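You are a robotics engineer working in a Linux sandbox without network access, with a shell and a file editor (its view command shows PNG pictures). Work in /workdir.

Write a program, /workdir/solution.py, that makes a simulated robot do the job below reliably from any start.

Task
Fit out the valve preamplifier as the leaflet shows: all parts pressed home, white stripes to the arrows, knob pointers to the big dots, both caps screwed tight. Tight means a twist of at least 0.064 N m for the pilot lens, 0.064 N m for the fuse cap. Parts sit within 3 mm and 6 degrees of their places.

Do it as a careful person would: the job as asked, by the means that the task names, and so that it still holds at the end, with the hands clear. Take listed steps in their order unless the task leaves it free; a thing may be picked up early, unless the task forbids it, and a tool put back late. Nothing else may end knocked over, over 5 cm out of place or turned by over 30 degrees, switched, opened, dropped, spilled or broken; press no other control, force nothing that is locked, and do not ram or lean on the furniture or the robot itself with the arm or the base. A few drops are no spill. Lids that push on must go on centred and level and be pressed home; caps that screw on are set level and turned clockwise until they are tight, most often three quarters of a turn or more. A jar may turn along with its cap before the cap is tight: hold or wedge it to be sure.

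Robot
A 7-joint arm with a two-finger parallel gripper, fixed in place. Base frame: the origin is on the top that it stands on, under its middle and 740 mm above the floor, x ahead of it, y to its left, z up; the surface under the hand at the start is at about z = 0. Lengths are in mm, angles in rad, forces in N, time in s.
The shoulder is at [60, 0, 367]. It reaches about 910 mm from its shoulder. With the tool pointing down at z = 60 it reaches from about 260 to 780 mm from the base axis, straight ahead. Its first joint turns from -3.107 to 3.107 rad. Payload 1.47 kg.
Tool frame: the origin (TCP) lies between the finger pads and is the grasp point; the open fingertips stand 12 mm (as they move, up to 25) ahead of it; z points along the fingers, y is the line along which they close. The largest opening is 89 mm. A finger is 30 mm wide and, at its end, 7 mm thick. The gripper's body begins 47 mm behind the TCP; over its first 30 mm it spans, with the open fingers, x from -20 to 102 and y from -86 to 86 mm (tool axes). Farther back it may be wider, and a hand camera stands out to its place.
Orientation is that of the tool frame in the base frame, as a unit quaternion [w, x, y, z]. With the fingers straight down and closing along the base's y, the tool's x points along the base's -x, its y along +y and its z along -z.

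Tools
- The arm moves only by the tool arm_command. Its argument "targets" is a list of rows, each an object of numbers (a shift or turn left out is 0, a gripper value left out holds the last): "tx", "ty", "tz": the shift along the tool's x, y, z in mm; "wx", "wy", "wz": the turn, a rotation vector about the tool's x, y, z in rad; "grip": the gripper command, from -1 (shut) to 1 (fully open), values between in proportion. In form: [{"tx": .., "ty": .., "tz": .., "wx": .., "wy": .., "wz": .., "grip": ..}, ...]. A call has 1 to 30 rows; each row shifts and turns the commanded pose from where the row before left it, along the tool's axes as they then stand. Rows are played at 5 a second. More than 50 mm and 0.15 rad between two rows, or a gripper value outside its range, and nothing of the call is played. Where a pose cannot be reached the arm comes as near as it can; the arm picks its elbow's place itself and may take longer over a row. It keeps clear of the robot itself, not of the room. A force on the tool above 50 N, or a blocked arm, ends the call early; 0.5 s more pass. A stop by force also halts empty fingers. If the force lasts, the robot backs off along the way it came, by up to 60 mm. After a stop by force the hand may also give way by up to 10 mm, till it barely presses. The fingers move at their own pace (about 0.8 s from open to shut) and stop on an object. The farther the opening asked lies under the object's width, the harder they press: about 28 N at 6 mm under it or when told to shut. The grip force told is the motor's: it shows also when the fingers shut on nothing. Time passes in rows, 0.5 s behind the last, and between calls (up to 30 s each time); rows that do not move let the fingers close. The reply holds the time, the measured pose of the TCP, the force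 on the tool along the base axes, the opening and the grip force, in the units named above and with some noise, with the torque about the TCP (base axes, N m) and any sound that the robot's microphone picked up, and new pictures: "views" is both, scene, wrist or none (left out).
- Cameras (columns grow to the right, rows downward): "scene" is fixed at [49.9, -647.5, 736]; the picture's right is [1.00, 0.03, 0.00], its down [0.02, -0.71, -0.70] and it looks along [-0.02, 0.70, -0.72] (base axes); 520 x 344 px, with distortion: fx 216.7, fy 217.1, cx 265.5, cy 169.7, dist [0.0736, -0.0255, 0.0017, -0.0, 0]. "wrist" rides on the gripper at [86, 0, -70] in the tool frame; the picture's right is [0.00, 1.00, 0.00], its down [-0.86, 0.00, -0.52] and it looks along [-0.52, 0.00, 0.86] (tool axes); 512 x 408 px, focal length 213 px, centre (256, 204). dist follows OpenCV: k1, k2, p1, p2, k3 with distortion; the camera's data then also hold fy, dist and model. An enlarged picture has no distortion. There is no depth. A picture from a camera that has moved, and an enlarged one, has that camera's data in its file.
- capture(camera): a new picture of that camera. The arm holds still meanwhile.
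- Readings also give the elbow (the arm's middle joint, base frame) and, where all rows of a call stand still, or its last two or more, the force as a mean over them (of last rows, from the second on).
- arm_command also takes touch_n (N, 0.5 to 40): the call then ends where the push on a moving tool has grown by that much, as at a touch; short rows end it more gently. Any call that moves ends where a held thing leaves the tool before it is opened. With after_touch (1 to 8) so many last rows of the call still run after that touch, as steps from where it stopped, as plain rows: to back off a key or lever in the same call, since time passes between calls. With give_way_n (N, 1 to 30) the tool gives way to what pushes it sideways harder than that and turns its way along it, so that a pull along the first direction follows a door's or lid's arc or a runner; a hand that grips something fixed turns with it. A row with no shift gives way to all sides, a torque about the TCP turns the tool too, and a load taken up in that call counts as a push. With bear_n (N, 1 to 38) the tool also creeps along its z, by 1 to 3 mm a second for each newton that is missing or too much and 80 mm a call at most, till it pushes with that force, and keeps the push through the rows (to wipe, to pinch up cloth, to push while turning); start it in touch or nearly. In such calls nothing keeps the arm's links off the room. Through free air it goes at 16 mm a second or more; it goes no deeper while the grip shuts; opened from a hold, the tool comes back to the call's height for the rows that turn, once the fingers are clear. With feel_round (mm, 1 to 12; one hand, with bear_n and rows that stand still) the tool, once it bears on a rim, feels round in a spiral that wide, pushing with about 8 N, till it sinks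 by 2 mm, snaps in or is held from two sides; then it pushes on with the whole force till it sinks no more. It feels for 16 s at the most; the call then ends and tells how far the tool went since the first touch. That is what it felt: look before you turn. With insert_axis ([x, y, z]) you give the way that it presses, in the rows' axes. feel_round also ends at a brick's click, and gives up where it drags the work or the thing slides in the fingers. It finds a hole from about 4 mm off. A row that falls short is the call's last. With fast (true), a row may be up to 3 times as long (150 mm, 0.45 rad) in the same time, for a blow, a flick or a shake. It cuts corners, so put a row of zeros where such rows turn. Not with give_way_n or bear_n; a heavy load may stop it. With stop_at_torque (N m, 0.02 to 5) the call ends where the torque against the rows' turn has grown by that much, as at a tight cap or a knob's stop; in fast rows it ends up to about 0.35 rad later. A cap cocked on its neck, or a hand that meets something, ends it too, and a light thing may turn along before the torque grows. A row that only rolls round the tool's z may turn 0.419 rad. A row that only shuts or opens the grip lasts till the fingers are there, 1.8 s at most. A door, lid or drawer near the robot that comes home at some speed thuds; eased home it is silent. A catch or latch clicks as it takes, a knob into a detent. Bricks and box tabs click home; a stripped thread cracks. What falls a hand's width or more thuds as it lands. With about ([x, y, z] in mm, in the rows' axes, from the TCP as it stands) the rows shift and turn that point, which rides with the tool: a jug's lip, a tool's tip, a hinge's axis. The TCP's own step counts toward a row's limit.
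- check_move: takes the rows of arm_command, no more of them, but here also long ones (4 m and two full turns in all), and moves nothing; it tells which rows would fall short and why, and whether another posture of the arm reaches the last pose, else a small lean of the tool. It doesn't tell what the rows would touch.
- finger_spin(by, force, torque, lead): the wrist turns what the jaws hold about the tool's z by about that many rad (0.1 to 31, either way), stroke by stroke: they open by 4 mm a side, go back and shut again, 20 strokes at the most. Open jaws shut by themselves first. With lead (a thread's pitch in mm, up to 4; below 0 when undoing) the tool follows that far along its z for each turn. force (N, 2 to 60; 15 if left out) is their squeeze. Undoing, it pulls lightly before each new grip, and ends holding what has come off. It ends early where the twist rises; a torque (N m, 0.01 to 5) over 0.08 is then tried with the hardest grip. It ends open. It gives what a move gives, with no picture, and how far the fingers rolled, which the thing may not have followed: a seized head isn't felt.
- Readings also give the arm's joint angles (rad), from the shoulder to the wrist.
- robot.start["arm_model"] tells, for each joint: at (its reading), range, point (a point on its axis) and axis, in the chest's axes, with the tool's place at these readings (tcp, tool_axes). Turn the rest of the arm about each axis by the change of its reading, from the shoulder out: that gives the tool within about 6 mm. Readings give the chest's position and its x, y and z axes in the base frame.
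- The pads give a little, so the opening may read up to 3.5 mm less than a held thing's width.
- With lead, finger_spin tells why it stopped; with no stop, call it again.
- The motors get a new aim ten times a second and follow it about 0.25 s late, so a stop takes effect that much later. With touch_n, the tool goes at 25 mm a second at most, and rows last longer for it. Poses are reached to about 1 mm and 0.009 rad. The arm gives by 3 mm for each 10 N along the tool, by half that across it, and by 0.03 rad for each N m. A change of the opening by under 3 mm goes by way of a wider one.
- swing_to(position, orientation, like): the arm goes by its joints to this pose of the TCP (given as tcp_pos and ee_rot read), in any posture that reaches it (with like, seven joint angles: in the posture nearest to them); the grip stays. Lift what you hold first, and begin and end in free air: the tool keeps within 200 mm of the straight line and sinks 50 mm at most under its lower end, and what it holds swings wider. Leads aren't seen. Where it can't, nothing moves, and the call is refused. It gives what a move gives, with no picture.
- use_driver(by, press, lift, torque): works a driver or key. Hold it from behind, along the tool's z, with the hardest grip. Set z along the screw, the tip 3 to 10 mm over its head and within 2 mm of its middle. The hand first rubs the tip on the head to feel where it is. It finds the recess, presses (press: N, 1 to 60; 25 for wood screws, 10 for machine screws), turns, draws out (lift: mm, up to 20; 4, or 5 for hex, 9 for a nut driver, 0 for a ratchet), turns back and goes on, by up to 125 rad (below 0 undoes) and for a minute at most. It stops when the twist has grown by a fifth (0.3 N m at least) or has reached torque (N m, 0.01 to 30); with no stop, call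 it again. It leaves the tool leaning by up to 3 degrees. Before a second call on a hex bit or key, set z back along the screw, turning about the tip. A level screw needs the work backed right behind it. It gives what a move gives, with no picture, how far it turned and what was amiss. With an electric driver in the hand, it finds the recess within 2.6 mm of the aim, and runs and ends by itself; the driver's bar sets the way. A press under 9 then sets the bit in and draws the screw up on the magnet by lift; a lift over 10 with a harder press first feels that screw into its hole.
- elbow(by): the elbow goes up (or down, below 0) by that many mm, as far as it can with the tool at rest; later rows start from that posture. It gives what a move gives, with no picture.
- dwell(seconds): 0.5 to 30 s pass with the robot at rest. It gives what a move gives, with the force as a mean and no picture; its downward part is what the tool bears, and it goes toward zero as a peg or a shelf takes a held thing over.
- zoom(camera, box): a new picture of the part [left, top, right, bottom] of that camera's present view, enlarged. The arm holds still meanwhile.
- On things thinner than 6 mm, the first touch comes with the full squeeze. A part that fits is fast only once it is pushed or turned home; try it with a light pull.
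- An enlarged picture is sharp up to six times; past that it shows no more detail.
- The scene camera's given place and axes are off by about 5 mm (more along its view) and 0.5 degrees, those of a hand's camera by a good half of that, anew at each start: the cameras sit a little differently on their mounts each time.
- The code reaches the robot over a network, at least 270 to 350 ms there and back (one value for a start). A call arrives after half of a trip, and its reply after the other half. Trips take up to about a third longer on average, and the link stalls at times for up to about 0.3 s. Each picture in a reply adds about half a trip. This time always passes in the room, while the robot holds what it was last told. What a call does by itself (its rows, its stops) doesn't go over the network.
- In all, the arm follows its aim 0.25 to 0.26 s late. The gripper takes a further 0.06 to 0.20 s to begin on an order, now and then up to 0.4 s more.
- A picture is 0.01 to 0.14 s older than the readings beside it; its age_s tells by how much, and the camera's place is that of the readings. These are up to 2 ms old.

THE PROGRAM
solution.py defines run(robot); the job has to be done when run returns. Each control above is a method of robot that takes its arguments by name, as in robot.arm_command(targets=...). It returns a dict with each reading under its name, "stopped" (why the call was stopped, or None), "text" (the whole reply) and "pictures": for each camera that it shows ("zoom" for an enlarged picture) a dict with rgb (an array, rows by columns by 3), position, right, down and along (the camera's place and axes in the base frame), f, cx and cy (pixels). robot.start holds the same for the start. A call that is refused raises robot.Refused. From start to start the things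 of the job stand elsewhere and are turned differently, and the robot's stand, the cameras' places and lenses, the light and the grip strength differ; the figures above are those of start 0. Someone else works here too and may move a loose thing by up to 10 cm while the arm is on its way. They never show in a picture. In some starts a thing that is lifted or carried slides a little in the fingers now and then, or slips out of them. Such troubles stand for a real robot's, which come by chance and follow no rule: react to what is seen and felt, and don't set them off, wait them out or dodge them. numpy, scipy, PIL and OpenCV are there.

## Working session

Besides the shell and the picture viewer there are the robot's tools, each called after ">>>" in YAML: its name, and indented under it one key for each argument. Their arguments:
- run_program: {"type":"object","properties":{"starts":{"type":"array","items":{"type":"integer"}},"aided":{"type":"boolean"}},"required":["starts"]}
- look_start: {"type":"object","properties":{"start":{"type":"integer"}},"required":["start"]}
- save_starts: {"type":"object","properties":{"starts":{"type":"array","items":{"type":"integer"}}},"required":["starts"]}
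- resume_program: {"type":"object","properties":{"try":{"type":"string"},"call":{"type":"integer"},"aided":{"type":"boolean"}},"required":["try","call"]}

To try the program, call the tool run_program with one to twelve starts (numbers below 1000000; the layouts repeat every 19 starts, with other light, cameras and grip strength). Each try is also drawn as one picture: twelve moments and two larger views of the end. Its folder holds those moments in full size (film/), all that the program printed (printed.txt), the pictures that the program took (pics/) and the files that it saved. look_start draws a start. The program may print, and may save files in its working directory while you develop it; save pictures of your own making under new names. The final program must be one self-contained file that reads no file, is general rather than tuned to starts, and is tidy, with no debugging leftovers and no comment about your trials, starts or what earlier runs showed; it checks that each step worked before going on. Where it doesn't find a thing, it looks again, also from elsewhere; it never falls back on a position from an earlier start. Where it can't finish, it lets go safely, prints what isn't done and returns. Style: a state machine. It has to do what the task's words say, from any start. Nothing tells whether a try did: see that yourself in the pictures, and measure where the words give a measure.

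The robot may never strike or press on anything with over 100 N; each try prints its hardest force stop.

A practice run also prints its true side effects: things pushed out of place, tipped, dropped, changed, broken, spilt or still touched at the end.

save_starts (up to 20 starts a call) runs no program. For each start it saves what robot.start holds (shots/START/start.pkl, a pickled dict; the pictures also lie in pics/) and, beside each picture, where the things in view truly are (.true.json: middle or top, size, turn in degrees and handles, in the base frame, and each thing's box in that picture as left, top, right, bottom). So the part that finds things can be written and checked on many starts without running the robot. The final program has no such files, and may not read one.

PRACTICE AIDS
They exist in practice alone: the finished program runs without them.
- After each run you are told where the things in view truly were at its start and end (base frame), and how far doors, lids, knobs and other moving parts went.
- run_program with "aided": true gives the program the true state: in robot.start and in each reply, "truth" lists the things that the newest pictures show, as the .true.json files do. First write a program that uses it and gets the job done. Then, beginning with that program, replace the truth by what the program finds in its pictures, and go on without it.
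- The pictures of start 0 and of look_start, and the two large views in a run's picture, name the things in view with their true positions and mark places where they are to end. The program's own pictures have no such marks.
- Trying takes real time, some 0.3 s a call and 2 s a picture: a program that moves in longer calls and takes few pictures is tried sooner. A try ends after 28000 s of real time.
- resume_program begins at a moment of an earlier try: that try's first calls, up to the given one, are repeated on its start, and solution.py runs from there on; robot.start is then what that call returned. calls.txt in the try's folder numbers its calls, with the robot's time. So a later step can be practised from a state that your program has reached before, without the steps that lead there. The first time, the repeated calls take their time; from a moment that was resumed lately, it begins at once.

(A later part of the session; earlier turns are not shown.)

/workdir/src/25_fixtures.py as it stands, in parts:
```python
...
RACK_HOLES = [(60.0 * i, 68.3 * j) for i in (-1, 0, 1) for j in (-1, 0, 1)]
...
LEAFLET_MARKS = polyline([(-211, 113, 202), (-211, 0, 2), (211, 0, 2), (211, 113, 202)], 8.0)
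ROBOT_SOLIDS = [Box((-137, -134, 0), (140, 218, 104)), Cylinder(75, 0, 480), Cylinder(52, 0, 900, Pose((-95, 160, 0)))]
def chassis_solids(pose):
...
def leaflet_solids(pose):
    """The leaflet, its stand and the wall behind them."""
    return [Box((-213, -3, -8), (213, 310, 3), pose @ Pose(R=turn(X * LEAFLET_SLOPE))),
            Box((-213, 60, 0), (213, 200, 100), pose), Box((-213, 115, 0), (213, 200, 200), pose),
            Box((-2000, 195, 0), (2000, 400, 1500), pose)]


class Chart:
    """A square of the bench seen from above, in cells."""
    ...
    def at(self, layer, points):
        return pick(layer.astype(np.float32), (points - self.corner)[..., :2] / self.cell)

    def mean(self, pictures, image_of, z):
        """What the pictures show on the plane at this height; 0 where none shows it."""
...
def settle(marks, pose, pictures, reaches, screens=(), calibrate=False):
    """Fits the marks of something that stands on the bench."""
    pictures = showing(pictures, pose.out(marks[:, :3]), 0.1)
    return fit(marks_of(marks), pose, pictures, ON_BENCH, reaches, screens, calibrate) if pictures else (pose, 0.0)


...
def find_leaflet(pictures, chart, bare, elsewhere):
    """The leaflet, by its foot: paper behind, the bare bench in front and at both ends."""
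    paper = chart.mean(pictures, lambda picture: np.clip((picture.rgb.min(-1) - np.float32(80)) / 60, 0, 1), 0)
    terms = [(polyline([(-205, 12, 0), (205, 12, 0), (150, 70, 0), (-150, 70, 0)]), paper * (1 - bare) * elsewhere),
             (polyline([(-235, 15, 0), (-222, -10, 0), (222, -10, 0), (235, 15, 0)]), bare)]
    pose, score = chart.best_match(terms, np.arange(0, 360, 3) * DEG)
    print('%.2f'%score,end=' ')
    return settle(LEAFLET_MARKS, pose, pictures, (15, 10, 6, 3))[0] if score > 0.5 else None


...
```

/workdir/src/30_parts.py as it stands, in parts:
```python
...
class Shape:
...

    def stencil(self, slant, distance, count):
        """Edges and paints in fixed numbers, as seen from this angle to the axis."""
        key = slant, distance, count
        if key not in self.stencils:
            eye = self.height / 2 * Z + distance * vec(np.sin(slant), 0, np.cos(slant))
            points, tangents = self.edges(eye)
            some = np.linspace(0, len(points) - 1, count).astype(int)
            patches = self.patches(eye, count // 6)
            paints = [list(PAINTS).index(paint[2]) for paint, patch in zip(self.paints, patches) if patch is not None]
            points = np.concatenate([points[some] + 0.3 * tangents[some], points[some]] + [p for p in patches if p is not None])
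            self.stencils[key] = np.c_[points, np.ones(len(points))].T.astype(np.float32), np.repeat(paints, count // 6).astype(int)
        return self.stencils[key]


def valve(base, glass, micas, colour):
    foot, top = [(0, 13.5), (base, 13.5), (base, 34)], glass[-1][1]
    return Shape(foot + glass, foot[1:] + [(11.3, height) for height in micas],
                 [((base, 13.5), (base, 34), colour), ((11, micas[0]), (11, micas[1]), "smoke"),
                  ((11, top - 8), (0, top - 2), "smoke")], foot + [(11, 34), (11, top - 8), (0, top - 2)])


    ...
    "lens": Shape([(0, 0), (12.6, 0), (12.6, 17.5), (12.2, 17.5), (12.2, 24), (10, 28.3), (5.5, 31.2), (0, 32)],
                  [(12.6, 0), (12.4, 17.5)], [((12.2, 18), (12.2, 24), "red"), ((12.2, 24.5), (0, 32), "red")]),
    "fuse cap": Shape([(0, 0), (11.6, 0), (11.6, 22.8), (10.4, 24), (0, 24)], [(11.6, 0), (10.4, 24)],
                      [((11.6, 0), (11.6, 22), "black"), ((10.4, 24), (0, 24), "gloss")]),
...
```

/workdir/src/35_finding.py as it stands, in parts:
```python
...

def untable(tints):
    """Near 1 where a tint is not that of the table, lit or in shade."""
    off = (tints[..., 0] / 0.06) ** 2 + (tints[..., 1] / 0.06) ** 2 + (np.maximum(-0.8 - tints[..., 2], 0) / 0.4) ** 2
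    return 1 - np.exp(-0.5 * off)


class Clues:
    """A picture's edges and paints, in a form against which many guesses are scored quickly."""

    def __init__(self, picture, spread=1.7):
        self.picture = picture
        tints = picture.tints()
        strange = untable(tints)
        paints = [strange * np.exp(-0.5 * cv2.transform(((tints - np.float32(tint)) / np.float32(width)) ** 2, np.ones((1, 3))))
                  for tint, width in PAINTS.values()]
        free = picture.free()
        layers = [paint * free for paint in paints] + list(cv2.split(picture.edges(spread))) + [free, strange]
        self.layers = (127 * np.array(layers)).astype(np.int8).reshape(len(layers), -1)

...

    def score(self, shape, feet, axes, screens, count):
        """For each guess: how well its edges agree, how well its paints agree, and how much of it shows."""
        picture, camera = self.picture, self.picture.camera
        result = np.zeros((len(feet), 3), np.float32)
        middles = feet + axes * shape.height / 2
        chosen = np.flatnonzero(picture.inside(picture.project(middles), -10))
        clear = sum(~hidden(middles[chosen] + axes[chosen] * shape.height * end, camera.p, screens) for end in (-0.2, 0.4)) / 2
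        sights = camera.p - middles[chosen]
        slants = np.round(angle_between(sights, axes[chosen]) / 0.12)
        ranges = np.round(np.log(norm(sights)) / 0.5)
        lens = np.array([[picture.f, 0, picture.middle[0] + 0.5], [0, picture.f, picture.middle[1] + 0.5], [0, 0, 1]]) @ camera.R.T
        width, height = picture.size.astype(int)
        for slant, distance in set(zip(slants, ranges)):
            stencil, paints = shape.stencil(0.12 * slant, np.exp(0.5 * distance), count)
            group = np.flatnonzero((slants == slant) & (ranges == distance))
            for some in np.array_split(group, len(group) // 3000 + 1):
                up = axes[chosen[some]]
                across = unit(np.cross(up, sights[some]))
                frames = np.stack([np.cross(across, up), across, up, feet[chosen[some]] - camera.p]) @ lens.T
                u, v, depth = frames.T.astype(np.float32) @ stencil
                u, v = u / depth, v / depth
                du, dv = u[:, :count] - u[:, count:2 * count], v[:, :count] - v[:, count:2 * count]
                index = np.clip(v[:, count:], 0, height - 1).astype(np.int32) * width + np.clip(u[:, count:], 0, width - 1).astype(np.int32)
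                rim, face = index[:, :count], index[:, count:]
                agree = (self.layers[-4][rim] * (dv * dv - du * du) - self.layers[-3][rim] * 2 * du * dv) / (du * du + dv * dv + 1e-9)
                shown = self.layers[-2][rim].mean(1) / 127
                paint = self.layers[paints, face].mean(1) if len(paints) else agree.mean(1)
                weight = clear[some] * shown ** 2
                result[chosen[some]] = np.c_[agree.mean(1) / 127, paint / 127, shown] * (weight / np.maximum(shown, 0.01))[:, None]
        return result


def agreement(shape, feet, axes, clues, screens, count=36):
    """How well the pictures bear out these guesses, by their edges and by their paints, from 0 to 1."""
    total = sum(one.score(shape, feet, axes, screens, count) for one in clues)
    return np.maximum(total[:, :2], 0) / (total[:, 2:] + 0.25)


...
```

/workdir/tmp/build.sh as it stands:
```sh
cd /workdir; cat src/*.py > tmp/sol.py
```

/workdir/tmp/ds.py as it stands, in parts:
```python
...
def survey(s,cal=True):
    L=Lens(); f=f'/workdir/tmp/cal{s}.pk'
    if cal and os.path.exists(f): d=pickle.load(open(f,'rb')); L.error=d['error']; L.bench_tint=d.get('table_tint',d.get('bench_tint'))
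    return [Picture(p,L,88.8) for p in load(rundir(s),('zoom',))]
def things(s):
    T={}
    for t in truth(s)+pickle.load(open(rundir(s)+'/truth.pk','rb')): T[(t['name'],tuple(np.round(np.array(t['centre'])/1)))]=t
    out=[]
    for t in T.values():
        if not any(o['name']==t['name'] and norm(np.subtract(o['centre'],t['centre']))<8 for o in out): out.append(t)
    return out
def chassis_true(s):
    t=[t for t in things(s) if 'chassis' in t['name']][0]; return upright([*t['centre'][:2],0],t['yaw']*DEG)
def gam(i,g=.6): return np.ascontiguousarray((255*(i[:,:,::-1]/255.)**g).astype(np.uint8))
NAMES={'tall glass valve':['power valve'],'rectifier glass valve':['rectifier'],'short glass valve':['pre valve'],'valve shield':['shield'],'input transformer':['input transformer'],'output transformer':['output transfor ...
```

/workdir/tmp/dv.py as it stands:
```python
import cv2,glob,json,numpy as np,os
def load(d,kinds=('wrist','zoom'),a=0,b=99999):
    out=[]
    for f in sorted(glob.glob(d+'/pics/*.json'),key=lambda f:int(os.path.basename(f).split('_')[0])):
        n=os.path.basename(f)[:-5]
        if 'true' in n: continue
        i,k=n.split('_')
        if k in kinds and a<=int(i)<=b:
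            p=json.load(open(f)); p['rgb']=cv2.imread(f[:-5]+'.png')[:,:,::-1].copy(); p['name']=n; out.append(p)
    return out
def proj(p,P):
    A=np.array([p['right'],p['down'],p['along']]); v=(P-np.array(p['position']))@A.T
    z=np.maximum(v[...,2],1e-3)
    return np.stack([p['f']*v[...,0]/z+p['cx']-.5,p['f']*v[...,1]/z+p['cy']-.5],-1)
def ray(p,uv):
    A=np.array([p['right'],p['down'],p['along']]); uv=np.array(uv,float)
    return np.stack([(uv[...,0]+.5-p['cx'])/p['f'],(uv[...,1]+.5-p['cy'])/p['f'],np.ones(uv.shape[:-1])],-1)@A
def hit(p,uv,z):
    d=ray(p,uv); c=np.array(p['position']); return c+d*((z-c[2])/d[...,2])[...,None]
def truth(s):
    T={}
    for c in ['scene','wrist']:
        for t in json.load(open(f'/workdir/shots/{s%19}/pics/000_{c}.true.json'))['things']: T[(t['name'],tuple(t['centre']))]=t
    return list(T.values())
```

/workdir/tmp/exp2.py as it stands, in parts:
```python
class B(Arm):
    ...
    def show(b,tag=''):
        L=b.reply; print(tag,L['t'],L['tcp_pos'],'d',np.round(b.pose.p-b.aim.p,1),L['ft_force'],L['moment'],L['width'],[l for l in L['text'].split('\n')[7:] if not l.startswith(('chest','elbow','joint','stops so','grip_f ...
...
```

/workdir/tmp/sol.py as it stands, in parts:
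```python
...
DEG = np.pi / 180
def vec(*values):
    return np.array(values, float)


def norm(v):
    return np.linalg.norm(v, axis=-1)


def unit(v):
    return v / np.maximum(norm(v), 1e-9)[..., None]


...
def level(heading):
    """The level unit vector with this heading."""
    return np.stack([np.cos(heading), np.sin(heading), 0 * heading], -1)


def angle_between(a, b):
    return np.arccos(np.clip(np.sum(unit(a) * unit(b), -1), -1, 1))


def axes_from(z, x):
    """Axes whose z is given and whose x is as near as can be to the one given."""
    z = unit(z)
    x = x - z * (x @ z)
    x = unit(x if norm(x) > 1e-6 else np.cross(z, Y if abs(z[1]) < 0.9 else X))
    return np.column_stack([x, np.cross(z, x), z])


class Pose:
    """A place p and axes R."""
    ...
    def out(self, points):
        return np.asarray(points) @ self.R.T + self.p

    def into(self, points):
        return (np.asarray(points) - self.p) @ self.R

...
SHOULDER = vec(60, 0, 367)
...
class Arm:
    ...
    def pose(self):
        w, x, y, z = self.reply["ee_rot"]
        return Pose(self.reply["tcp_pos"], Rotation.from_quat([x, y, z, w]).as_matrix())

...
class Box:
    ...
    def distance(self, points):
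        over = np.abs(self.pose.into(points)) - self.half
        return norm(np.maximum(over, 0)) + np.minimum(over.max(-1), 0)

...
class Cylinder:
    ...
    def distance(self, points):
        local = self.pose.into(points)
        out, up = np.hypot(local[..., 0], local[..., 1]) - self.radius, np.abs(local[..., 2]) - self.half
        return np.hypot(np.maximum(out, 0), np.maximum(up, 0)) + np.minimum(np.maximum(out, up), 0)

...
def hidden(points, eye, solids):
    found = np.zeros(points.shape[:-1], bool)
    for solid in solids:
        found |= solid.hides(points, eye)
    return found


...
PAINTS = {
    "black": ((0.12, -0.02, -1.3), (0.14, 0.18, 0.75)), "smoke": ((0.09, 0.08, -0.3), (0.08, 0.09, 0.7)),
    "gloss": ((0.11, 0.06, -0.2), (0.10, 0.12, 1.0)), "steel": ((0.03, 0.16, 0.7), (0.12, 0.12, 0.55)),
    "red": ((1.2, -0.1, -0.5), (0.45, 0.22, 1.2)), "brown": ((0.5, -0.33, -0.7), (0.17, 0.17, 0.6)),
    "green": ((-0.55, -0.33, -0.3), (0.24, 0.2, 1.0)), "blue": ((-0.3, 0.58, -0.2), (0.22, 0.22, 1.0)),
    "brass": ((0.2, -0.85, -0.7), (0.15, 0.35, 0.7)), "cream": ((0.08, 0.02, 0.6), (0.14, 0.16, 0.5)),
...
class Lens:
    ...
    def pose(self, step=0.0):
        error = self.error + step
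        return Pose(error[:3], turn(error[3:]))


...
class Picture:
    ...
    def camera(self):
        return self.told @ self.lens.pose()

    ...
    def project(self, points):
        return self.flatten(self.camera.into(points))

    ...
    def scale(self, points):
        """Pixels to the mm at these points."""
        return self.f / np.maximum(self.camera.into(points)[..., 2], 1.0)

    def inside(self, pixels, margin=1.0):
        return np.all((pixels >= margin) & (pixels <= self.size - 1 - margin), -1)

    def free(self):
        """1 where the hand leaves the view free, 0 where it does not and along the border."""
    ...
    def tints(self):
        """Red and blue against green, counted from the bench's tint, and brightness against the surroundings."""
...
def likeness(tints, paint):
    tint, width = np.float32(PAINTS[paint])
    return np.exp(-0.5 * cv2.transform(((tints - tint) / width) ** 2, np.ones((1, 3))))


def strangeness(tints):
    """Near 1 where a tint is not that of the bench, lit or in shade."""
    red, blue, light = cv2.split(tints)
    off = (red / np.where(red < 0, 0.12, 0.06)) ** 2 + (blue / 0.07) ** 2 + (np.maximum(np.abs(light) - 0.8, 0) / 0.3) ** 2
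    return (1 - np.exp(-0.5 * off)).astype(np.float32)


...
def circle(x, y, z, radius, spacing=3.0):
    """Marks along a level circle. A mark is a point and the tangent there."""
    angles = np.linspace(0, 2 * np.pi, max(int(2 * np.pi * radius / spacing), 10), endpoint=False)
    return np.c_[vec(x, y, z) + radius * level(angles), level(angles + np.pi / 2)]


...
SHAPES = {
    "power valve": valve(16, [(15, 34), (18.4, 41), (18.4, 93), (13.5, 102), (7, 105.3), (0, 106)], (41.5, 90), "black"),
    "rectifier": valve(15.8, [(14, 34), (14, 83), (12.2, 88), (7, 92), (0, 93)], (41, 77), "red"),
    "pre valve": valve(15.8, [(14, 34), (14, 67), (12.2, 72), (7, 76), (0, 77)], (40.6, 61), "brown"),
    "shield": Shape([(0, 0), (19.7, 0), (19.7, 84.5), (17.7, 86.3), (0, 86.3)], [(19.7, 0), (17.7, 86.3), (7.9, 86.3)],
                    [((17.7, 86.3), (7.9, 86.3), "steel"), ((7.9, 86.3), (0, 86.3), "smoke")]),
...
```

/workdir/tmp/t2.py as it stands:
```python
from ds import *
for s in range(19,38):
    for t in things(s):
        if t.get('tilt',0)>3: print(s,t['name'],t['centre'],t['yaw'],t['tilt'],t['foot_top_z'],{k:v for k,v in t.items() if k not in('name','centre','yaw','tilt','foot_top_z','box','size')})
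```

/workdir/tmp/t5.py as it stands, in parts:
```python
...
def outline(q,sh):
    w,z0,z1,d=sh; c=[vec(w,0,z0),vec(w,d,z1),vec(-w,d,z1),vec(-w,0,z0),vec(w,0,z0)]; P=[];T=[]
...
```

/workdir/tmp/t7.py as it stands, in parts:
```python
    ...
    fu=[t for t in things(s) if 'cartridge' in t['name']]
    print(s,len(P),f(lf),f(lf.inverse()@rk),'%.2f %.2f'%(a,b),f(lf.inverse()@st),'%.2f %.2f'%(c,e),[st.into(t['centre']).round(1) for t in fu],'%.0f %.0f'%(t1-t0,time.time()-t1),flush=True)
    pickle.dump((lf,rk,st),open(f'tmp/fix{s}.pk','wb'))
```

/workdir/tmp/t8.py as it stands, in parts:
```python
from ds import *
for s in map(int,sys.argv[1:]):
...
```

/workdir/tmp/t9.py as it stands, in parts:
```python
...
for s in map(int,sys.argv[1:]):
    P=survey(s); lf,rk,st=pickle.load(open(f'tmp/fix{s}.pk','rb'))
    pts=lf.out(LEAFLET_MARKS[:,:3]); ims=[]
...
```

View /workdir/tmp/a.png

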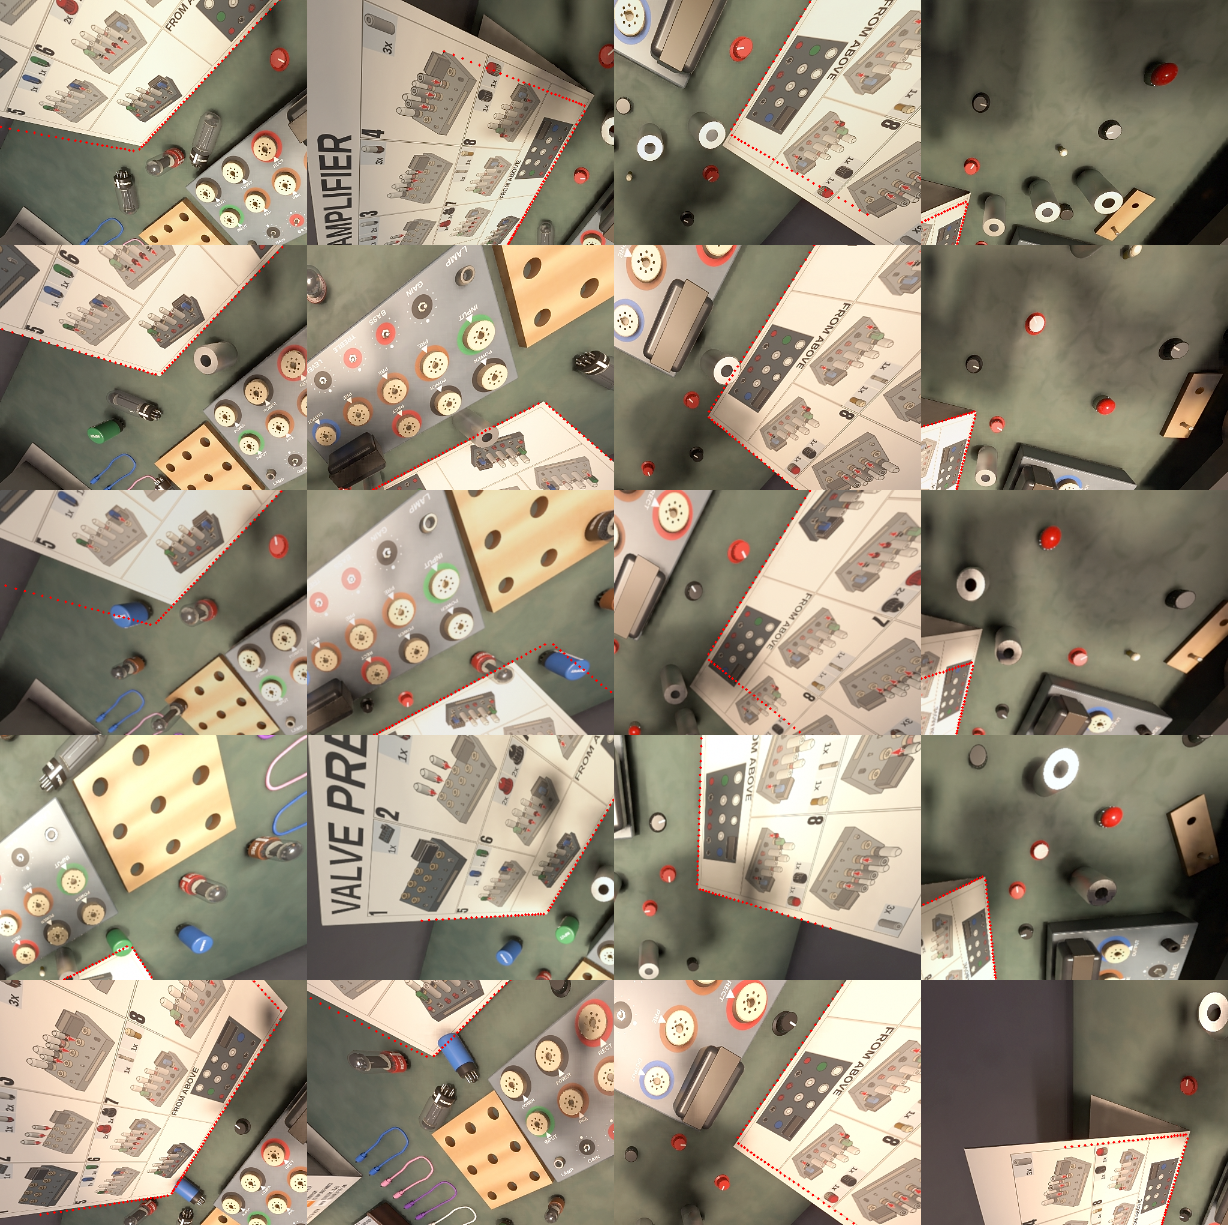

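```bash
cd /workdir && python3 - <<'E'
s=open('src/25_fixtures.py').read()
s=s.replace('''    print('%.2f'%score,end=' ')
    return settle(LEAFLET_MARKS, pose, pictures, (15, 10, 6, 3))[0] if score > 0.5 else None
''','''    fits = [settle(LEAFLET_MARKS, pose @ Pose(X * slide), pictures, (12, 6, 2)) for slide in range(-54, 55, 18)]
    return max(fits, key=lambda found: found[1])[0] if score > 0.45 else None
''')
open('src/25_fixtures.py','w').write(s)
E
sh tmp/build.sh; export OMP_NUM_THREADS=1 OPENBLAS_NUM_THREADS=1; time (python3 tmp/t8.py $(seq 19 28) > tmp/o1 2>&1 & python3 tmp/t8.py $(seq 29 37) > tmp/o2 2>&1; wait); cat tmp/o1 tmp/o2
```

```text
19 34 [ 617.2  -64.8 -135. ] [-284.1 -213.2 -180. ] [ -32.9 -287.8  -88. ]
20 32 [482.7 399.7 -90.1] [-264.9 -221.9  178.7] [  10.  -207.7    0.1]
21 32 [482.9 391.6 -90.2] [-283.3 -213.3 -179.8] [  37.3 -227.8   -1.8]
22 31 [ 490.7 -382.5 -179.9] [-276.1 -199.2 -178.4] [   2.5 -205.5   -0.1]
23 32 [481.9 391.6 -90.2] [-307.  -224.5 -179.6] [   2.2 -206.9    0.2]
24 28 [ 391.2 -483.3  179.9] [-283.1 -213.8  180. ] [   1.4 -208.3    0.1]
25 34 [481.3 335.3 -90.3] [-237.9 -212.6 -179.3] [  48.9 -273.    87.3]
26 33 [483.1 341.4 -90.3] [-282.3 -214.7 -179.8] [   6.5 -197.     0.3]
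27 35 [632.6  51.8 -44.8] [-301.3 -207.8 -175.7] [  18.4 -260.5  -90.2]
28 31 [ 325.3 -423.   179.6] [-298.  -204.8 -179.5] [  -8.1 -215.1    0.4]
29 34 [ 550.5  -54.5 -135. ] [-273.8 -206.9 -179.9] [ -12.6 -245.4   92. ]
30 34 [482.8 301.1 -90.3] [-272.7 -214.6 -179.7] [   4.  -224.8   -2.7]
31 35 [480.1 139.7 -90.1] [-334.6 -210.5 -179.9] [ -49.8 -205.2    0.1]
32 33 [482.4 341.4 -90.2] [-283.1 -214.8 -179.7] [   2.  -207.4    0.2]
33 32 [482.5 399.7 -90.2] [-274.7 -213.4 -179.7] [  10.5 -207.4    0.2]
34 29 [ 432.1 -460.8  179.5] [-230.9 -192.2   -2.1] [  43.6 -185.5    0.5]
35 34 [ 617.9  -64.7 -135. ] [-284.4 -212.2 -179.9] [   1.6 -207.6    0. ]
36 32 [482.9 390.9 -90.2] [-282.9 -214.5 -179.8] [  15.3 -344.8  103.2]
37 35 [ 583.3 -100.3 -135.2] [-283.5 -213.5 -179.6] [ -66.3 -305.4   91.2]
real	0m51.524s
user	1m34.773s
sys	0m2.402s
```

```bash
cd /workdir && python3 tmp/t2.py | cut -c1-120 | awk '{print}' | head -70
```

```text
19 short glass valve [801.0, 371.0, 15.0] -37.0 93 [-8.0, 39.0] {}
19 short glass valve [491.0, 317.0, 15.0] 47.0 93 [-5.0, 36.0] {}
19 tall glass valve [854.0, 274.0, 19.0] 178.0 90 [-6.0, 43.0] {}
19 tall glass valve [795.0, 200.0, 18.0] 0.0 90 [-8.0, 44.0] {}
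19 input transformer [741.0, 426.0, 18.0] -50.0 90 [-6.0, 41.0] {}
20 tall glass valve [90.0, 556.0, 19.0] -13.0 90 [0.0, 37.0] {}
20 tall glass valve [111.0, 483.0, 19.0] 116.0 90 [0.0, 37.0] {}
21 tall glass valve [447.0, 499.0, 19.0] -176.0 90 [0.0, 37.0] {}
21 tall glass valve [112.0, 587.0, 19.0] -46.0 90 [0.0, 37.0] {}
22 tall glass valve [806.0, -339.0, 19.0] 100.0 90 [0.0, 37.0] {}
22 tall glass valve [502.0, -334.0, 19.0] 67.0 90 [0.0, 37.0] {}
23 tall glass valve [442.0, 711.0, 19.0] 43.0 90 [0.0, 37.0] {}
23 tall glass valve [413.0, 482.0, 19.0] -155.0 90 [0.0, 37.0] {}
24 tall glass valve [636.0, -484.0, 18.0] 33.0 90 [-8.0, 44.0] {}
24 tall glass valve [429.0, -449.0, 19.0] 83.0 90 [0.0, 37.0] {}
24 rectifier glass valve [726.0, -490.0, 16.0] -108.0 90 [-3.0, 34.0] {}
25 tall glass valve [397.0, 663.0, 19.0] -170.0 90 [0.0, 37.0] {}
25 tall glass valve [370.0, 734.0, 20.0] -36.0 84 [-6.0, 45.0] {}
26 tall glass valve [284.0, 753.0, 18.0] 82.0 90 [-7.0, 43.0] {}
26 tall glass valve [474.0, 634.0, 19.0] -57.0 90 [0.0, 37.0] {}
27 short glass valve [167.0, 209.0, 18.0] 54.0 98 [-8.0, 44.0] {}
27 tall glass valve [352.0, 3.0, 19.0] 100.0 90 [0.0, 37.0] {}
27 tall glass valve [209.0, -10.0, 19.0] -171.0 90 [0.0, 37.0] {}
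28 tall glass valve [737.0, -292.0, 19.0] -4.0 90 [0.0, 37.0] {}
28 tall glass valve [580.0, -395.0, 19.0] 0.0 90 [0.0, 37.0] {}
29 tall glass valve [751.0, 250.0, 19.0] 120.0 90 [0.0, 37.0] {}
30 tall glass valve [112.0, 514.0, 18.0] -76.0 90 [-7.0, 43.0] {}
31 tall glass valve [194.0, 635.0, 21.0] 24.0 94 [-2.0, 45.0] {}
31 tall glass valve [150.0, 398.0, 19.0] 5.0 90 [0.0, 37.0] {}
32 tall glass valve [119.0, 627.0, 18.0] -104.0 90 [-3.0, 39.0] {}
32 tall glass valve [443.0, 430.0, 19.0] -178.0 90 [0.0, 37.0] {}
33 tall glass valve [433.0, 630.0, 19.0] 147.0 90 [0.0, 37.0] {}
33 tall glass valve [92.0, 464.0, 19.0] 94.0 90 [0.0, 37.0] {}
34 tall glass valve [695.0, -398.0, 19.0] -76.0 90 [0.0, 37.0] {}
34 tall glass valve [448.0, -47.0, 19.0] 126.0 90 [0.0, 37.0] {}
34 output transformer [594.0, -426.0, 18.0] -3.0 90 [-3.0, 38.0] {}
35 tall glass valve [739.0, 180.0, 19.0] -35.0 90 [0.0, 37.0] {}
35 tall glass valve [611.0, 6.0, 19.0] -6.0 90 [0.0, 37.0] {}
36 short glass valve [341.0, 567.0, 24.0] -160.0 68 [-11.0, 59.0] {}
36 tall glass valve [445.0, 469.0, 19.0] -150.0 90 [0.0, 37.0] {}
36 tall glass valve [267.0, 560.0, 18.0] -90.0 90 [-7.0, 43.0] {}
37 short glass valve [800.0, 306.0, 19.0] -48.0 100 [-9.0, 47.0] {}
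37 tall glass valve [726.0, 141.0, 19.0] -61.0 90 [0.0, 37.0] {}
37 rectifier glass valve [804.0, 195.0, 16.0] 45.0 90 [-3.0, 34.0] {}
```

```bash
cd /workdir && sed -i 's/Box((-213, -3, -8), (213, 310, 3)/Box((-219, -3, -8), (219, 310, 3)/' src/25_fixtures.py && python3 - <<'E'
s=open('src/35_finding.py').read()
a=s.index('def untable'); b=s.index('class Clues')
s=s[:a]+s[b:]
a=s.index('        tints = picture.tints()'); b=s.index('    def score')
s=s[:a]+'''        tints, free = picture.tints(), picture.free()
        strange = strangeness(tints)
        layers = [strange * likeness(tints, paint) * free for paint in PAINTS] + [*cv2.split(picture.edges(spread)), free]
        self.layers = np.array([(127 * layer).astype(np.int8).ravel() for layer in layers])

'''+s[b:]
s=s.replace("self.layers[-4][rim]","self.layers[-3][rim]").replace("- self.layers[-3][rim] * 2","- self.layers[-2][rim] * 2").replace("shown = self.layers[-2][rim]","shown = self.layers[-1][rim]")
s=s.replace("lens = np.array([[picture.f, 0, picture.middle[0] + 0.5], [0, picture.f, picture.middle[1] + 0.5], [0, 0, 1]]) @ camera.R.T","lens = np.array([[1, 0, 0.5], [0, 1, 0.5], [0, 0, 1]]) @ picture.matrix")
a=s.index('def agreement')
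s=s[:a]+'''def merits(shape, feet, axes, clues, screens, count=36):
    """How well the pictures bear out these guesses, by their edges and by their paints, from 0 to 1."""
    total = sum(one.score(shape, feet, axes, screens, count) for one in clues)
    edges, paints = (np.maximum(total[:, :2], 0) / (total[:, 2:] + 0.25)).T
    return edges * (0.2 + paints) ** 0.7


@dataclass(eq=False)
class Part:
    """A part; where it has a stripe or a pointer and that was seen, its x axis points to it."""
    kind: str
    pose: Pose
    merit: float = 0.0
    marked: bool = False

    @property
    def shape(self):
        return SHAPES[self.kind]

    @property
    def axis(self):
        return self.pose.R[:, 2]

    @property
    def middle(self):
        return self.pose.out(Z * self.shape.height / 2)

    @property
    def solid(self):
        return Cylinder(self.shape.radius, self.shape.outline[0, 1], self.shape.height, self.pose)

    def overlaps(self, other):
        spine = self.pose.out(np.outer(np.linspace(*self.shape.outline[[0, -1], 1] + vec(3, -3), 9), Z))
        return np.sort(other.solid.distance(spine))[1] < 0.3 * self.shape.radius


def resting_guesses(shape, places, lying):
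    """Feet and axes of a part that stands, or lies any way round, at these places."""
    if not lying:
        return places, np.tile(Z, (len(places), 1))
    axes = np.repeat(level(np.arange(0, 360, 10) * DEG), len(places), 0)
    return np.tile(places, (36, 1)) + shape.radius * Z - axes * shape.height / 2, axes


def polish(part, clues, screens, steps):
    """Moves a guess uphill. One that does not stand may also lean and rise."""
    shape, middle, axis = part.shape, part.middle, part.axis
    sways = [0.0] if abs(axis[2]) > 0.999 else [-1.0, 0, 1]
    moves = np.array(list(product([-1.0, 0, 1], [-1.0, 0, 1], sways, sways, sways)))
    for step in steps:
        axes = unit(axis + moves[:, 3:] @ axes_from(axis, Z)[:, :2].T * 2 * step / shape.height)
        middles = middle + step * moves[:, :3]
        scores = merits(shape, middles - axes * shape.height / 2, axes, clues, screens, 72)
        middle, axis = middles[scores.argmax()], axes[scores.argmax()]
    return Part(part.kind, Pose(middle - axis * shape.height / 2, axes_from(axis, X)), scores.max())


def best_guesses(kind, feet, axes, clues, screens, count):
    """The best of many guesses, each at a place of its own."""
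    shape = SHAPES[kind]
    scores, middles, found = merits(shape, feet, axes, clues, screens), feet + axes * shape.height / 2, []
    while len(found) < count and len(scores) and scores.max() > 0.05:
        best = scores.argmax()
        found.append(polish(Part(kind, Pose(feet[best], axes_from(axes[best], X))), clues, screens, (1.5, 1.5, 0.75)))
        scores[(norm(middles - middles[best]) < 0.8 * shape.radius + 6) & (axes @ axes[best] > 0.5)] = 0
    return found
'''
open('src/35_finding.py','w').write(s)
E
sh tmp/build.sh
cat > tmp/t10.py <<'E'
from ds import *
WANT={'power valve':2,'rectifier':1,'pre valve':3,'shield':3,'input transformer':1,'output transformer':1,'black knob':2,'red knob':2,'bulb':1,'fuse':1,'lens':1,'fuse cap':1}
for s in map(int,sys.argv[1:]):
    t0=time.time(); P=survey(s); T=chassis_true(s); lf,rk,st=pickle.load(open(f'tmp/fix{s}.pk','rb'))
    P=[p for p in P if strangeness(p.tints()[::8,::8]).mean()<0.95]
    ch=Chart(T.p,650,3.0)
    solids=chassis_solids(T)[:2]+leaflet_solids(lf)+ROBOT_SOLIDS+[Box((-87,-98,0),(87,98,20),rk),Box((-50,-18,0),(50,18,12),st)]
    scr=chassis_solids(T)[:2]+leaflet_solids(lf)[:1]+ROBOT_SOLIDS[:1]
    S={id(p):strangeness(p.tints()) for p in P}
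    occ={z:ch.mean(P,lambda p:S[id(p)],z) for z in (0,10,20,30,50,70,85)}
    bench=ndimage.binary_opening(occ[0]<0.4,iterations=3); bench=ndimage.binary_closing(bench,iterations=22)
    ok=bench&(norm((ch.points-SHOULDER)[...,:2])<880)
    for so in solids: ok&=so.distance(ch.points+5*Z)>2
    places=ch.points[ok]; C=[Clues(p) for p in P]; t1=time.time(); zs=np.array(list(occ)); F=[]; nn=0
    for kind,n in WANT.items():
        sh=SHAPES[kind]
        for lying in ((0,1) if 'valve' in kind or 'transf' in kind or 'rect' in kind else (0,)):
            pl=places[ch.at(occ[zs[np.abs(zs-sh.radius).argmin()]],places)>0.5] if lying else places
            feet,axes=resting_guesses(sh,pl,lying)
            keep=np.ones(len(feet),bool)
            for a,b,_ in sh.paints:
                pts=feet+axes*(a[1]+b[1])/2
                keep&=ch.at(occ[zs[np.abs(zs-pts[0,2]).argmin()]],pts)>0.4
            feet,axes=feet[keep],axes[keep]
            if not lying:
                ex=rk.out([(*h,6.5) for h in RACK_HOLES]) if sh.outline[0,1]>0 else st.out([(26,0,0),(-26,0,0)]) if kind=='fuse' else np.zeros((0,3))
                feet=np.r_[feet,ex]; axes=np.r_[axes,np.tile(Z,(len(ex),1))]
            nn+=len(feet)
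            F+=best_guesses(kind,feet,axes,C,scr,n+3)
    F.sort(key=lambda p:-p.merit); got=[]; rest=[]
    for p in F:
        if any(p.overlaps(q) or q.overlaps(p) for q in got): continue
        if sum(q.kind==p.kind for q in got)<WANT[p.kind]: got.append(p)
        else: rest.append(p)
    tr=[t for t in things(s) if t['name'] in NAMES]; line=[]
    for p in sorted(got,key=lambda p:list(WANT).index(p.kind)):
        d=[norm(p.middle-t['centre']) for t in tr if p.kind in NAMES[t['name']]]
        line.append('%s %.2f/%s'%(p.kind[:3]+p.kind[-1],p.merit,'%.0f'%min(d) if d else '-'))
    print(s,len(got),nn,'%.0f %.0f'%(t1-t0,time.time()-t1),' '.join(line),'| next',[(p.kind,round(p.merit,2)) for p in rest[:2]],flush=True)
    pickle.dump((got,F),open(f'tmp/inv{s}.pk','wb'))
E
export OMP_NUM_THREADS=1 OPENBLAS_NUM_THREADS=1; time (python3 tmp/t10.py 19 20 > tmp/o1 2>&1 & python3 tmp/t10.py 22 36 > tmp/o2 2>&1; wait); cat tmp/o1 tmp/o2
```

```text
19 19 150277 13 14 powe 0.18/1 powe 0.16/8 recr 0.28/1 pree 0.26/1 pree 0.19/3 pree 0.18/2 shid 0.38/1 shid 0.36/0 shid 0.22/2 inpr 0.22/6 outr 0.31/1 blab 0.32/1 blab 0.31/0 redb 0.27/1 redb 0.18/108 bulb 0.22/- fuse 0.35/728 lens 0.33/- fusp 0.31/- | next [('fuse', 0.34), ('fuse', 0.32)]
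20 19 132308 10 13 powe 0.21/3 powe 0.13/4 recr 0.25/1 pree 0.29/1 pree 0.23/1 pree 0.17/1 shid 0.32/1 shid 0.30/0 shid 0.30/1 inpr 0.18/2 outr 0.29/2 blab 0.30/0 blab 0.27/1 redb 0.25/1 redb 0.17/77 bulb 0.16/- fuse 0.25/739 lens 0.38/- fusp 0.37/- | next [('lens', 0.31), ('lens', 0.27)]
22 18 112894 12 14 powe 0.24/1 powe 0.13/3 pree 0.23/1 pree 0.23/1 pree 0.20/2 shid 0.32/1 shid 0.29/0 shid 0.28/0 inpr 0.28/1 outr 0.30/2 blab 0.32/1 blab 0.28/200 redb 0.29/1 redb 0.14/128 bulb 0.15/- fuse 0.24/673 lens 0.36/- fusp 0.37/- | next [('lens', 0.22), ('fuse', 0.21)]
36 19 163633 11 14 powe 0.23/0 powe 0.14/262 recr 0.15/1 pree 0.28/1 pree 0.22/1 pree 0.16/7 shid 0.37/0 shid 0.32/1 shid 0.30/1 inpr 0.28/0 outr 0.30/0 blab 0.32/1 blab 0.31/1 redb 0.32/0 redb 0.25/0 bulb 0.19/- fuse 0.32/668 lens 0.25/- fusp 0.37/- | next [('fuse', 0.28), ('fuse', 0.28)]
real	0m51.434s
user	1m35.064s
sys	0m6.034s
```

```bash
cd /workdir && cat >> tmp/ds.py <<'E'
def crop(part,P,k=0,size=110,scr=(),draw=True):
    m=part.middle; V=[p for p in P if p.inside(p.project(m),15) and not hidden(m,p.camera.p,scr)]
    if not V: return np.zeros((size,size,3),np.uint8)
    V.sort(key=lambda p:-p.scale(m)); p=V[min(k,len(V)-1)]; u=p.project(m); h=p.scale(m)*max(part.shape.height*.65,25); z=size/2/h
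    M=np.array([[z,0,size/2-z*u[0]],[0,z,size/2-z*u[1]]]); im=gam(cv2.warpAffine(p.rgb,M,(size,size),flags=cv2.INTER_CUBIC))
    if draw:
        e=p.project(part.pose.out(part.shape.edges(part.pose.into(p.camera.p),3)[0]))@M[:,:2].T+M[:,2]
        for q in e.round().astype(int):
            if 0<=q[0]<size and 0<=q[1]<size: im[q[1],q[0]]=(0,255,255)
    return im
def label(im,t):
    cv2.putText(im,t,(1,10),0,.36,(0,0,0),3); cv2.putText(im,t,(1,10),0,.36,(255,255,255),1); return im
def sheet(ims,cols,f='/workdir/tmp/a.png'):
    ims=list(ims)
    while len(ims)%cols: ims.append(ims[0]*0)
    cv2.imwrite(f,np.vstack([np.hstack(ims[i:i+cols]) for i in range(0,len(ims),cols)]))
E
cat > tmp/t11.py <<'E'
from ds import *
ims=[]
for s in map(int,sys.argv[1:]):
    P=survey(s); got,F=pickle.load(open(f'tmp/inv{s}.pk','rb')); scr=chassis_solids(chassis_true(s))[:2]+leaflet_solids(pickle.load(open(f'tmp/fix{s}.pk','rb'))[0])[:1]
    row=[label(crop(p,P,0,96,scr),'%s %.2f'%(p.kind[:7],p.merit)) for p in sorted(got,key=lambda p:list(SHAPES).index(p.kind))]
    ims+=row+[row[0]*0]*(19-len(row))
sheet(ims,19)
E
python3 tmp/t11.py 19 20 22 36
```

```text
(no output)
```

View /workdir/tmp/a.png

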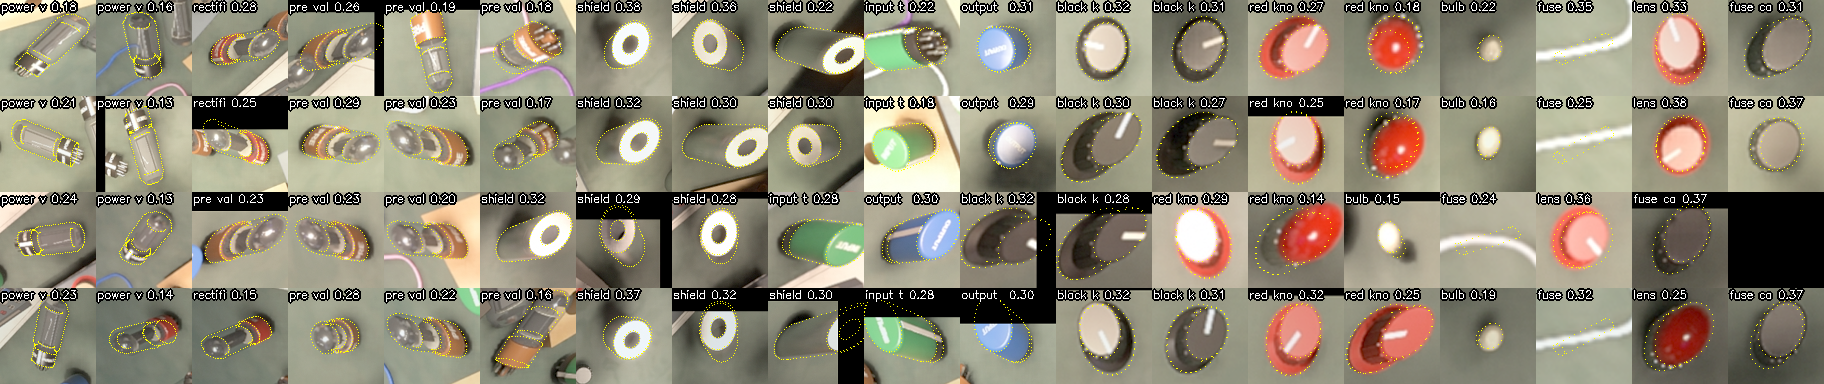

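```bash
cd /workdir && python3 - <<'E'
s=open('src/30_parts.py').read()
a=s.index('    def stencil'); b=s.index('def valve')
s=s[:a]+'''    def halo(self, eye, count):
        """Points that show a little outside its outline."""
        rings = np.concatenate([circle(0, 0, height, radius + 0.1)[:, :3] for radius, height in self.outline])
        frame = Pose(Z * self.height / 2, axes_from(eye - Z * self.height / 2, Z))
        local, distance = frame.into(rings), norm(eye - frame.p)
        flat = local * (distance / (distance - local[:, 2:])) * vec(1, 1, 0)
        ways = level(np.linspace(0, 2 * np.pi, count, endpoint=False))
        return frame.out(flat[np.argmax(ways @ flat.T, 1)] + 5 * ways)

    def stencil(self, slant, distance, count):
        """Edges, halo and paints in fixed numbers, as seen from this angle to the axis; and which paints show."""
        key = slant, distance, count
        if key not in self.stencils:
            eye = self.height / 2 * Z + distance * vec(np.sin(slant), 0, np.cos(slant))
            points, tangents = self.edges(eye)
            some = np.linspace(0, len(points) - 1, count).astype(int)
            patches = self.patches(eye, count // 6)
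            shown = [k for k, patch in enumerate(patches) if patch is not None]
            points = np.concatenate([points[some] + 0.3 * tangents[some], points[some], self.halo(eye, count // 6)]
                                    + [patches[k] for k in shown])
            self.stencils[key] = np.c_[points, np.ones(len(points))].T.astype(np.float32), shown
        return self.stencils[key]


'''+s[b:]
s=s.replace('''[((12.2, 18), (12.2, 24), "red"), ((12.2, 24.5), (0, 32), "red")]),''','''
                  [((12.6, 0), (12.6, 17), "dark"), ((12.2, 18), (12.2, 24), "ruby"), ((12.2, 24.5), (0, 32), "ruby")]),''').replace("(12.4, 17.5)], \n","(12.4, 17.5)],\n")
open('src/30_parts.py','w').write(s)
v=open('src/20_vision.py').read()
v=v.replace('''    "wood":''','''    "ruby": ((1.5, -0.1, -0.5), (0.45, 0.3, 1.2)), "dark": ((0.05, -0.05, -0.8), (0.25, 0.25, 1.0)),
    "wood":''')
open('src/20_vision.py','w').write(v)
s=open('src/35_finding.py').read()
a=s.index('        layers = [strange'); b=s.index('@dataclass')
s=s[:a]+'''        paints = [likeness(tints, paint) * (1 if paint == "dark" else strange) for paint in PAINTS]
        layers = paints + [np.maximum(1 - strange, likeness(tints, "wood")), *cv2.split(picture.edges(spread)), free]
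        self.layers = np.array([(127 * layer * free).astype(np.int8).ravel() for layer in layers])

    def score(self, shape, feet, axes, screens, count):
        """For each guess, how well its edges, its halo and each of its paints agree, and how much of each shows."""
        picture, camera = self.picture, self.picture.camera
        result = np.zeros((len(feet), 2, 2 + len(shape.paints)), np.float32)
        middles = feet + axes * shape.height / 2
        chosen = np.flatnonzero(picture.inside(picture.project(middles), -10))
        clear = sum(~hidden(middles[chosen] + axes[chosen] * shape.height * end, camera.p, screens) for end in (-0.2, 0.4)) / 2
        sights = camera.p - middles[chosen]
        slants = np.round(angle_between(sights, axes[chosen]) / 0.12)
        ranges = np.round(np.log(norm(sights)) / 0.5)
        lens = np.array([[1, 0, 0.5], [0, 1, 0.5], [0, 0, 1]]) @ picture.matrix
        width, height = picture.size.astype(int)
        for slant, distance in set(zip(slants, ranges)):
            stencil, shown = shape.stencil(0.12 * slant, np.exp(0.5 * distance), count)
            layers = np.repeat([-4] + [list(PAINTS).index(shape.paints[k][2]) for k in shown], count // 6)
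            group = np.flatnonzero((slants == slant) & (ranges == distance))
            for some in np.array_split(group, len(group) // 3000 + 1):
                up = axes[chosen[some]]
                across = unit(np.cross(up, sights[some]))
                frames = np.stack([np.cross(across, up), across, up, feet[chosen[some]] - camera.p]) @ lens.T
                u, v, depth = frames.T.astype(np.float32) @ stencil
                u, v = u / depth, v / depth
                du, dv = u[:, :count] - u[:, count:2 * count], v[:, :count] - v[:, count:2 * count]
                index = np.clip(v[:, count:], 0, height - 1).astype(np.int32) * width + np.clip(u[:, count:], 0, width - 1).astype(np.int32)
                rim, face = index[:, :count], index[:, count:]
                agree = (self.layers[-3][rim] * (dv * dv - du * du) - self.layers[-2][rim] * 2 * du * dv) / (du * du + dv * dv + 1e-9)
                values = np.stack([np.c_[on_rim.mean(1), on_face.reshape(len(some), -1, count // 6).mean(2)] / 127 for on_rim, on_face
                                   in ((agree, self.layers[layers, face]), (self.layers[-1][rim], self.layers[-1][face]))], 1)
                result[np.ix_(chosen[some], (0, 1), [0, 1] + [k + 2 for k in shown])] = values * clear[some, None, None] * values[:, 1:, :1]
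        return result


def agreements(shape, feet, axes, clues, screens, count=36):
    total = sum(one.score(shape, feet, axes, screens, count) for one in clues)
    return np.maximum(total[:, 0], 0) / (total[:, 1] + 1e-3), total[:, 1] / (total[:, 1] + 0.25)


def merits(shape, feet, axes, clues, screens, count=36):
    """How well the pictures bear out these guesses, from 0 to 1."""
    values, seen = agreements(shape, feet, axes, clues, screens, count)
    paints = np.exp(np.sum(seen[:, 2:] * np.log(values[:, 2:] + 0.06), 1) / (seen[:, 2:].sum(1) + 1e-3))
    return seen[:, 0] * values[:, 0] * (0.6 + 0.4 * values[:, 1]) * paints ** 0.5


'''+s[b:]
open('src/35_finding.py','w').write(s)
t=open('tmp/t10.py').read()
t=t.replace("            feet,axes=feet[keep],axes[keep]","            if kind=='fuse': keep[:]=False\n            feet,axes=feet[keep],axes[keep]")
t=t.replace("line.append('%s %.2f/%s'%(p.kind[:3]+p.kind[-1],p.merit,'%.0f'%min(d) if d else '-'))","line.append('%s%.0f%s'%(p.kind[:2]+p.kind[-1],100*p.merit,'!' if d and min(d)>5 and len(d)>=sum(WANT[k] for k in WANT if any(k in v and p.kind in v for v in NAMES.values())) else ''))")
t=t.replace("[(p.kind,round(p.merit,2)) for p in rest[:2]]","' '.join('%s%.0f'%(p.kind[:2]+p.kind[-1],100*p.merit) for p in rest[:2])")
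open('tmp/t10.py','w').write(t)
E
sh tmp/build.sh; export OMP_NUM_THREADS=1 OPENBLAS_NUM_THREADS=1; time (python3 tmp/t10.py $(seq 19 28) > tmp/o1 2>&1 & python3 tmp/t10.py $(seq 29 37) > tmp/o2 2>&1; wait); cat tmp/o1 tmp/o2; python3 tmp/t11.py $(seq 19 37)
```

```text
19 18 143055 12 14 poe16! poe16 rer24 pre23 pre17 pre16 shd34 shd31 shd16 inr22! our27 blb31 blb28 reb27 reb23 bub18 les28 fup30 | next bub11 bub11
20 18 124553 11 14 poe19 poe13 rer21 pre28 pre22 pre15 shd28 shd26 shd25 inr13 our25 blb28 blb24 reb25 reb22 bub14 les31 fup31 | next our11 inr10
21 18 177893 10 15 poe11 poe11 rer28 pre29 pre24 pre22 shd31 shd29 shd26 inr18 our15 blb35 blb26 reb23 reb22 bub20 les25 fup30 | next inr10 our10
22 18 106558 9 12 poe21 poe12! rer11 pre22 pre22 pre17 shd29 shd25 shd24 inr26 our24 blb30 blb24 reb25 reb25 bub13 les23 fup32 | next poe12 poe12
23 18 150771 10 16 poe23! poe13! rer23 pre28 pre27 pre17 shd30 shd28 shd24 inr23 our27 blb28 blb27 reb30 reb29 bub17 les24 fup30 | next bub10 our10
24 18 156772 9 18 poe25 poe6! rer26 pre25 pre17 pre17 shd32 shd27 shd8! inr25 our26 blb31 blb26 reb27 reb24 bub18 les29 fup34 | next fup13 bub13
25 18 244192 13 14 poe16! poe12 rer26 pre27 pre27 pre17 shd31 shd31 shd29 inr22 our29 blb30 blb27 reb25 reb25 bub13 les24 fup28 | next les20 blb13
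26 18 181551 9 18 poe15 poe14 rer28 pre29 pre26 pre25 shd33 shd28 shd21 inr16 our30 blb31 blb25 reb28 reb27 bub15 les30 fup25 | next bub8 bub8
27 18 222985 14 24 poe18 poe16 rer25 pre28 pre21 pre12 shd26 shd26 shd22 inr27 our25 blb28 blb24 reb23 reb17 bub19 les26 fup30 | next bub10 our8
28 17 195464 11 15 poe13 poe9 rer23 pre23 pre17 pre17 shd32 shd29 shd22 inr24 our26 blb26 reb27 reb25 bub21 les30 fup35 | next bub15 bub15
29 18 163016 12 18 poe24 poe15 rer23 pre23 pre19 pre17 shd32 shd30 shd29 inr24 our26 blb33 blb32 reb29 reb28 bub16 les25 fup30 | next bub14 bub11
30 18 171970 11 16 poe14 poe12 rer21 pre31 pre29 pre13 shd30 shd28 shd24 inr24 our15! blb29 blb28 reb28 reb24 bub14 les31 fup26 | next bub12 bub12
31 18 229399 12 17 poe11! poe11! rer19 pre26 pre23 pre16 shd32 shd26 shd23 inr22 our20 blb28 blb24 reb27 reb26 bub14 les20 fup31 | next bub13 rer12
32 18 197571 10 15 poe21 poe12 rer24 pre33 pre23 pre19 shd29 shd25 shd23 inr23 our15! blb35 blb31 reb25 reb22 bub17 les23 fup30 | next bub13 bub7
33 18 103107 11 16 poe28 poe24 rer27 pre27 pre26 pre25 shd33 shd31 shd31 inr14 our26 blb32 blb28 reb26 reb24 bub18 les28 fup35 | next bub9 shd7
34 18 191753 12 18 poe11 poe11! rer20 pre28 pre26 pre24 shd27 shd25 shd22 inr27 our16! blb27 blb26 reb28 reb28 bub15 les27 fup32 | next blb12 bub11
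35 17 117213 9 11 poe18 rer22 pre23 pre21 pre14 shd30 shd27 shd18 inr18 our15 blb32 blb23 reb27 reb22 bub17 les27 fup27 | next our13 our11
36 18 155907 10 17 poe19 poe12! rer13 pre27 pre20 pre12! shd34 shd27 shd27 inr22 our24 blb29 blb29 reb28 reb23 bub17 les27 fup30 | next our11 bub11
37 18 156458 13 16 poe22 poe16 rer18 pre21 pre19 pre14 shd28 shd28 shd24 inr22 our19 blb31 blb24 reb28 reb24 bub16 les36 fup33 | next bub14 bub13
real	4m30.864s
user	8m25.449s
sys	0m7.085s
```

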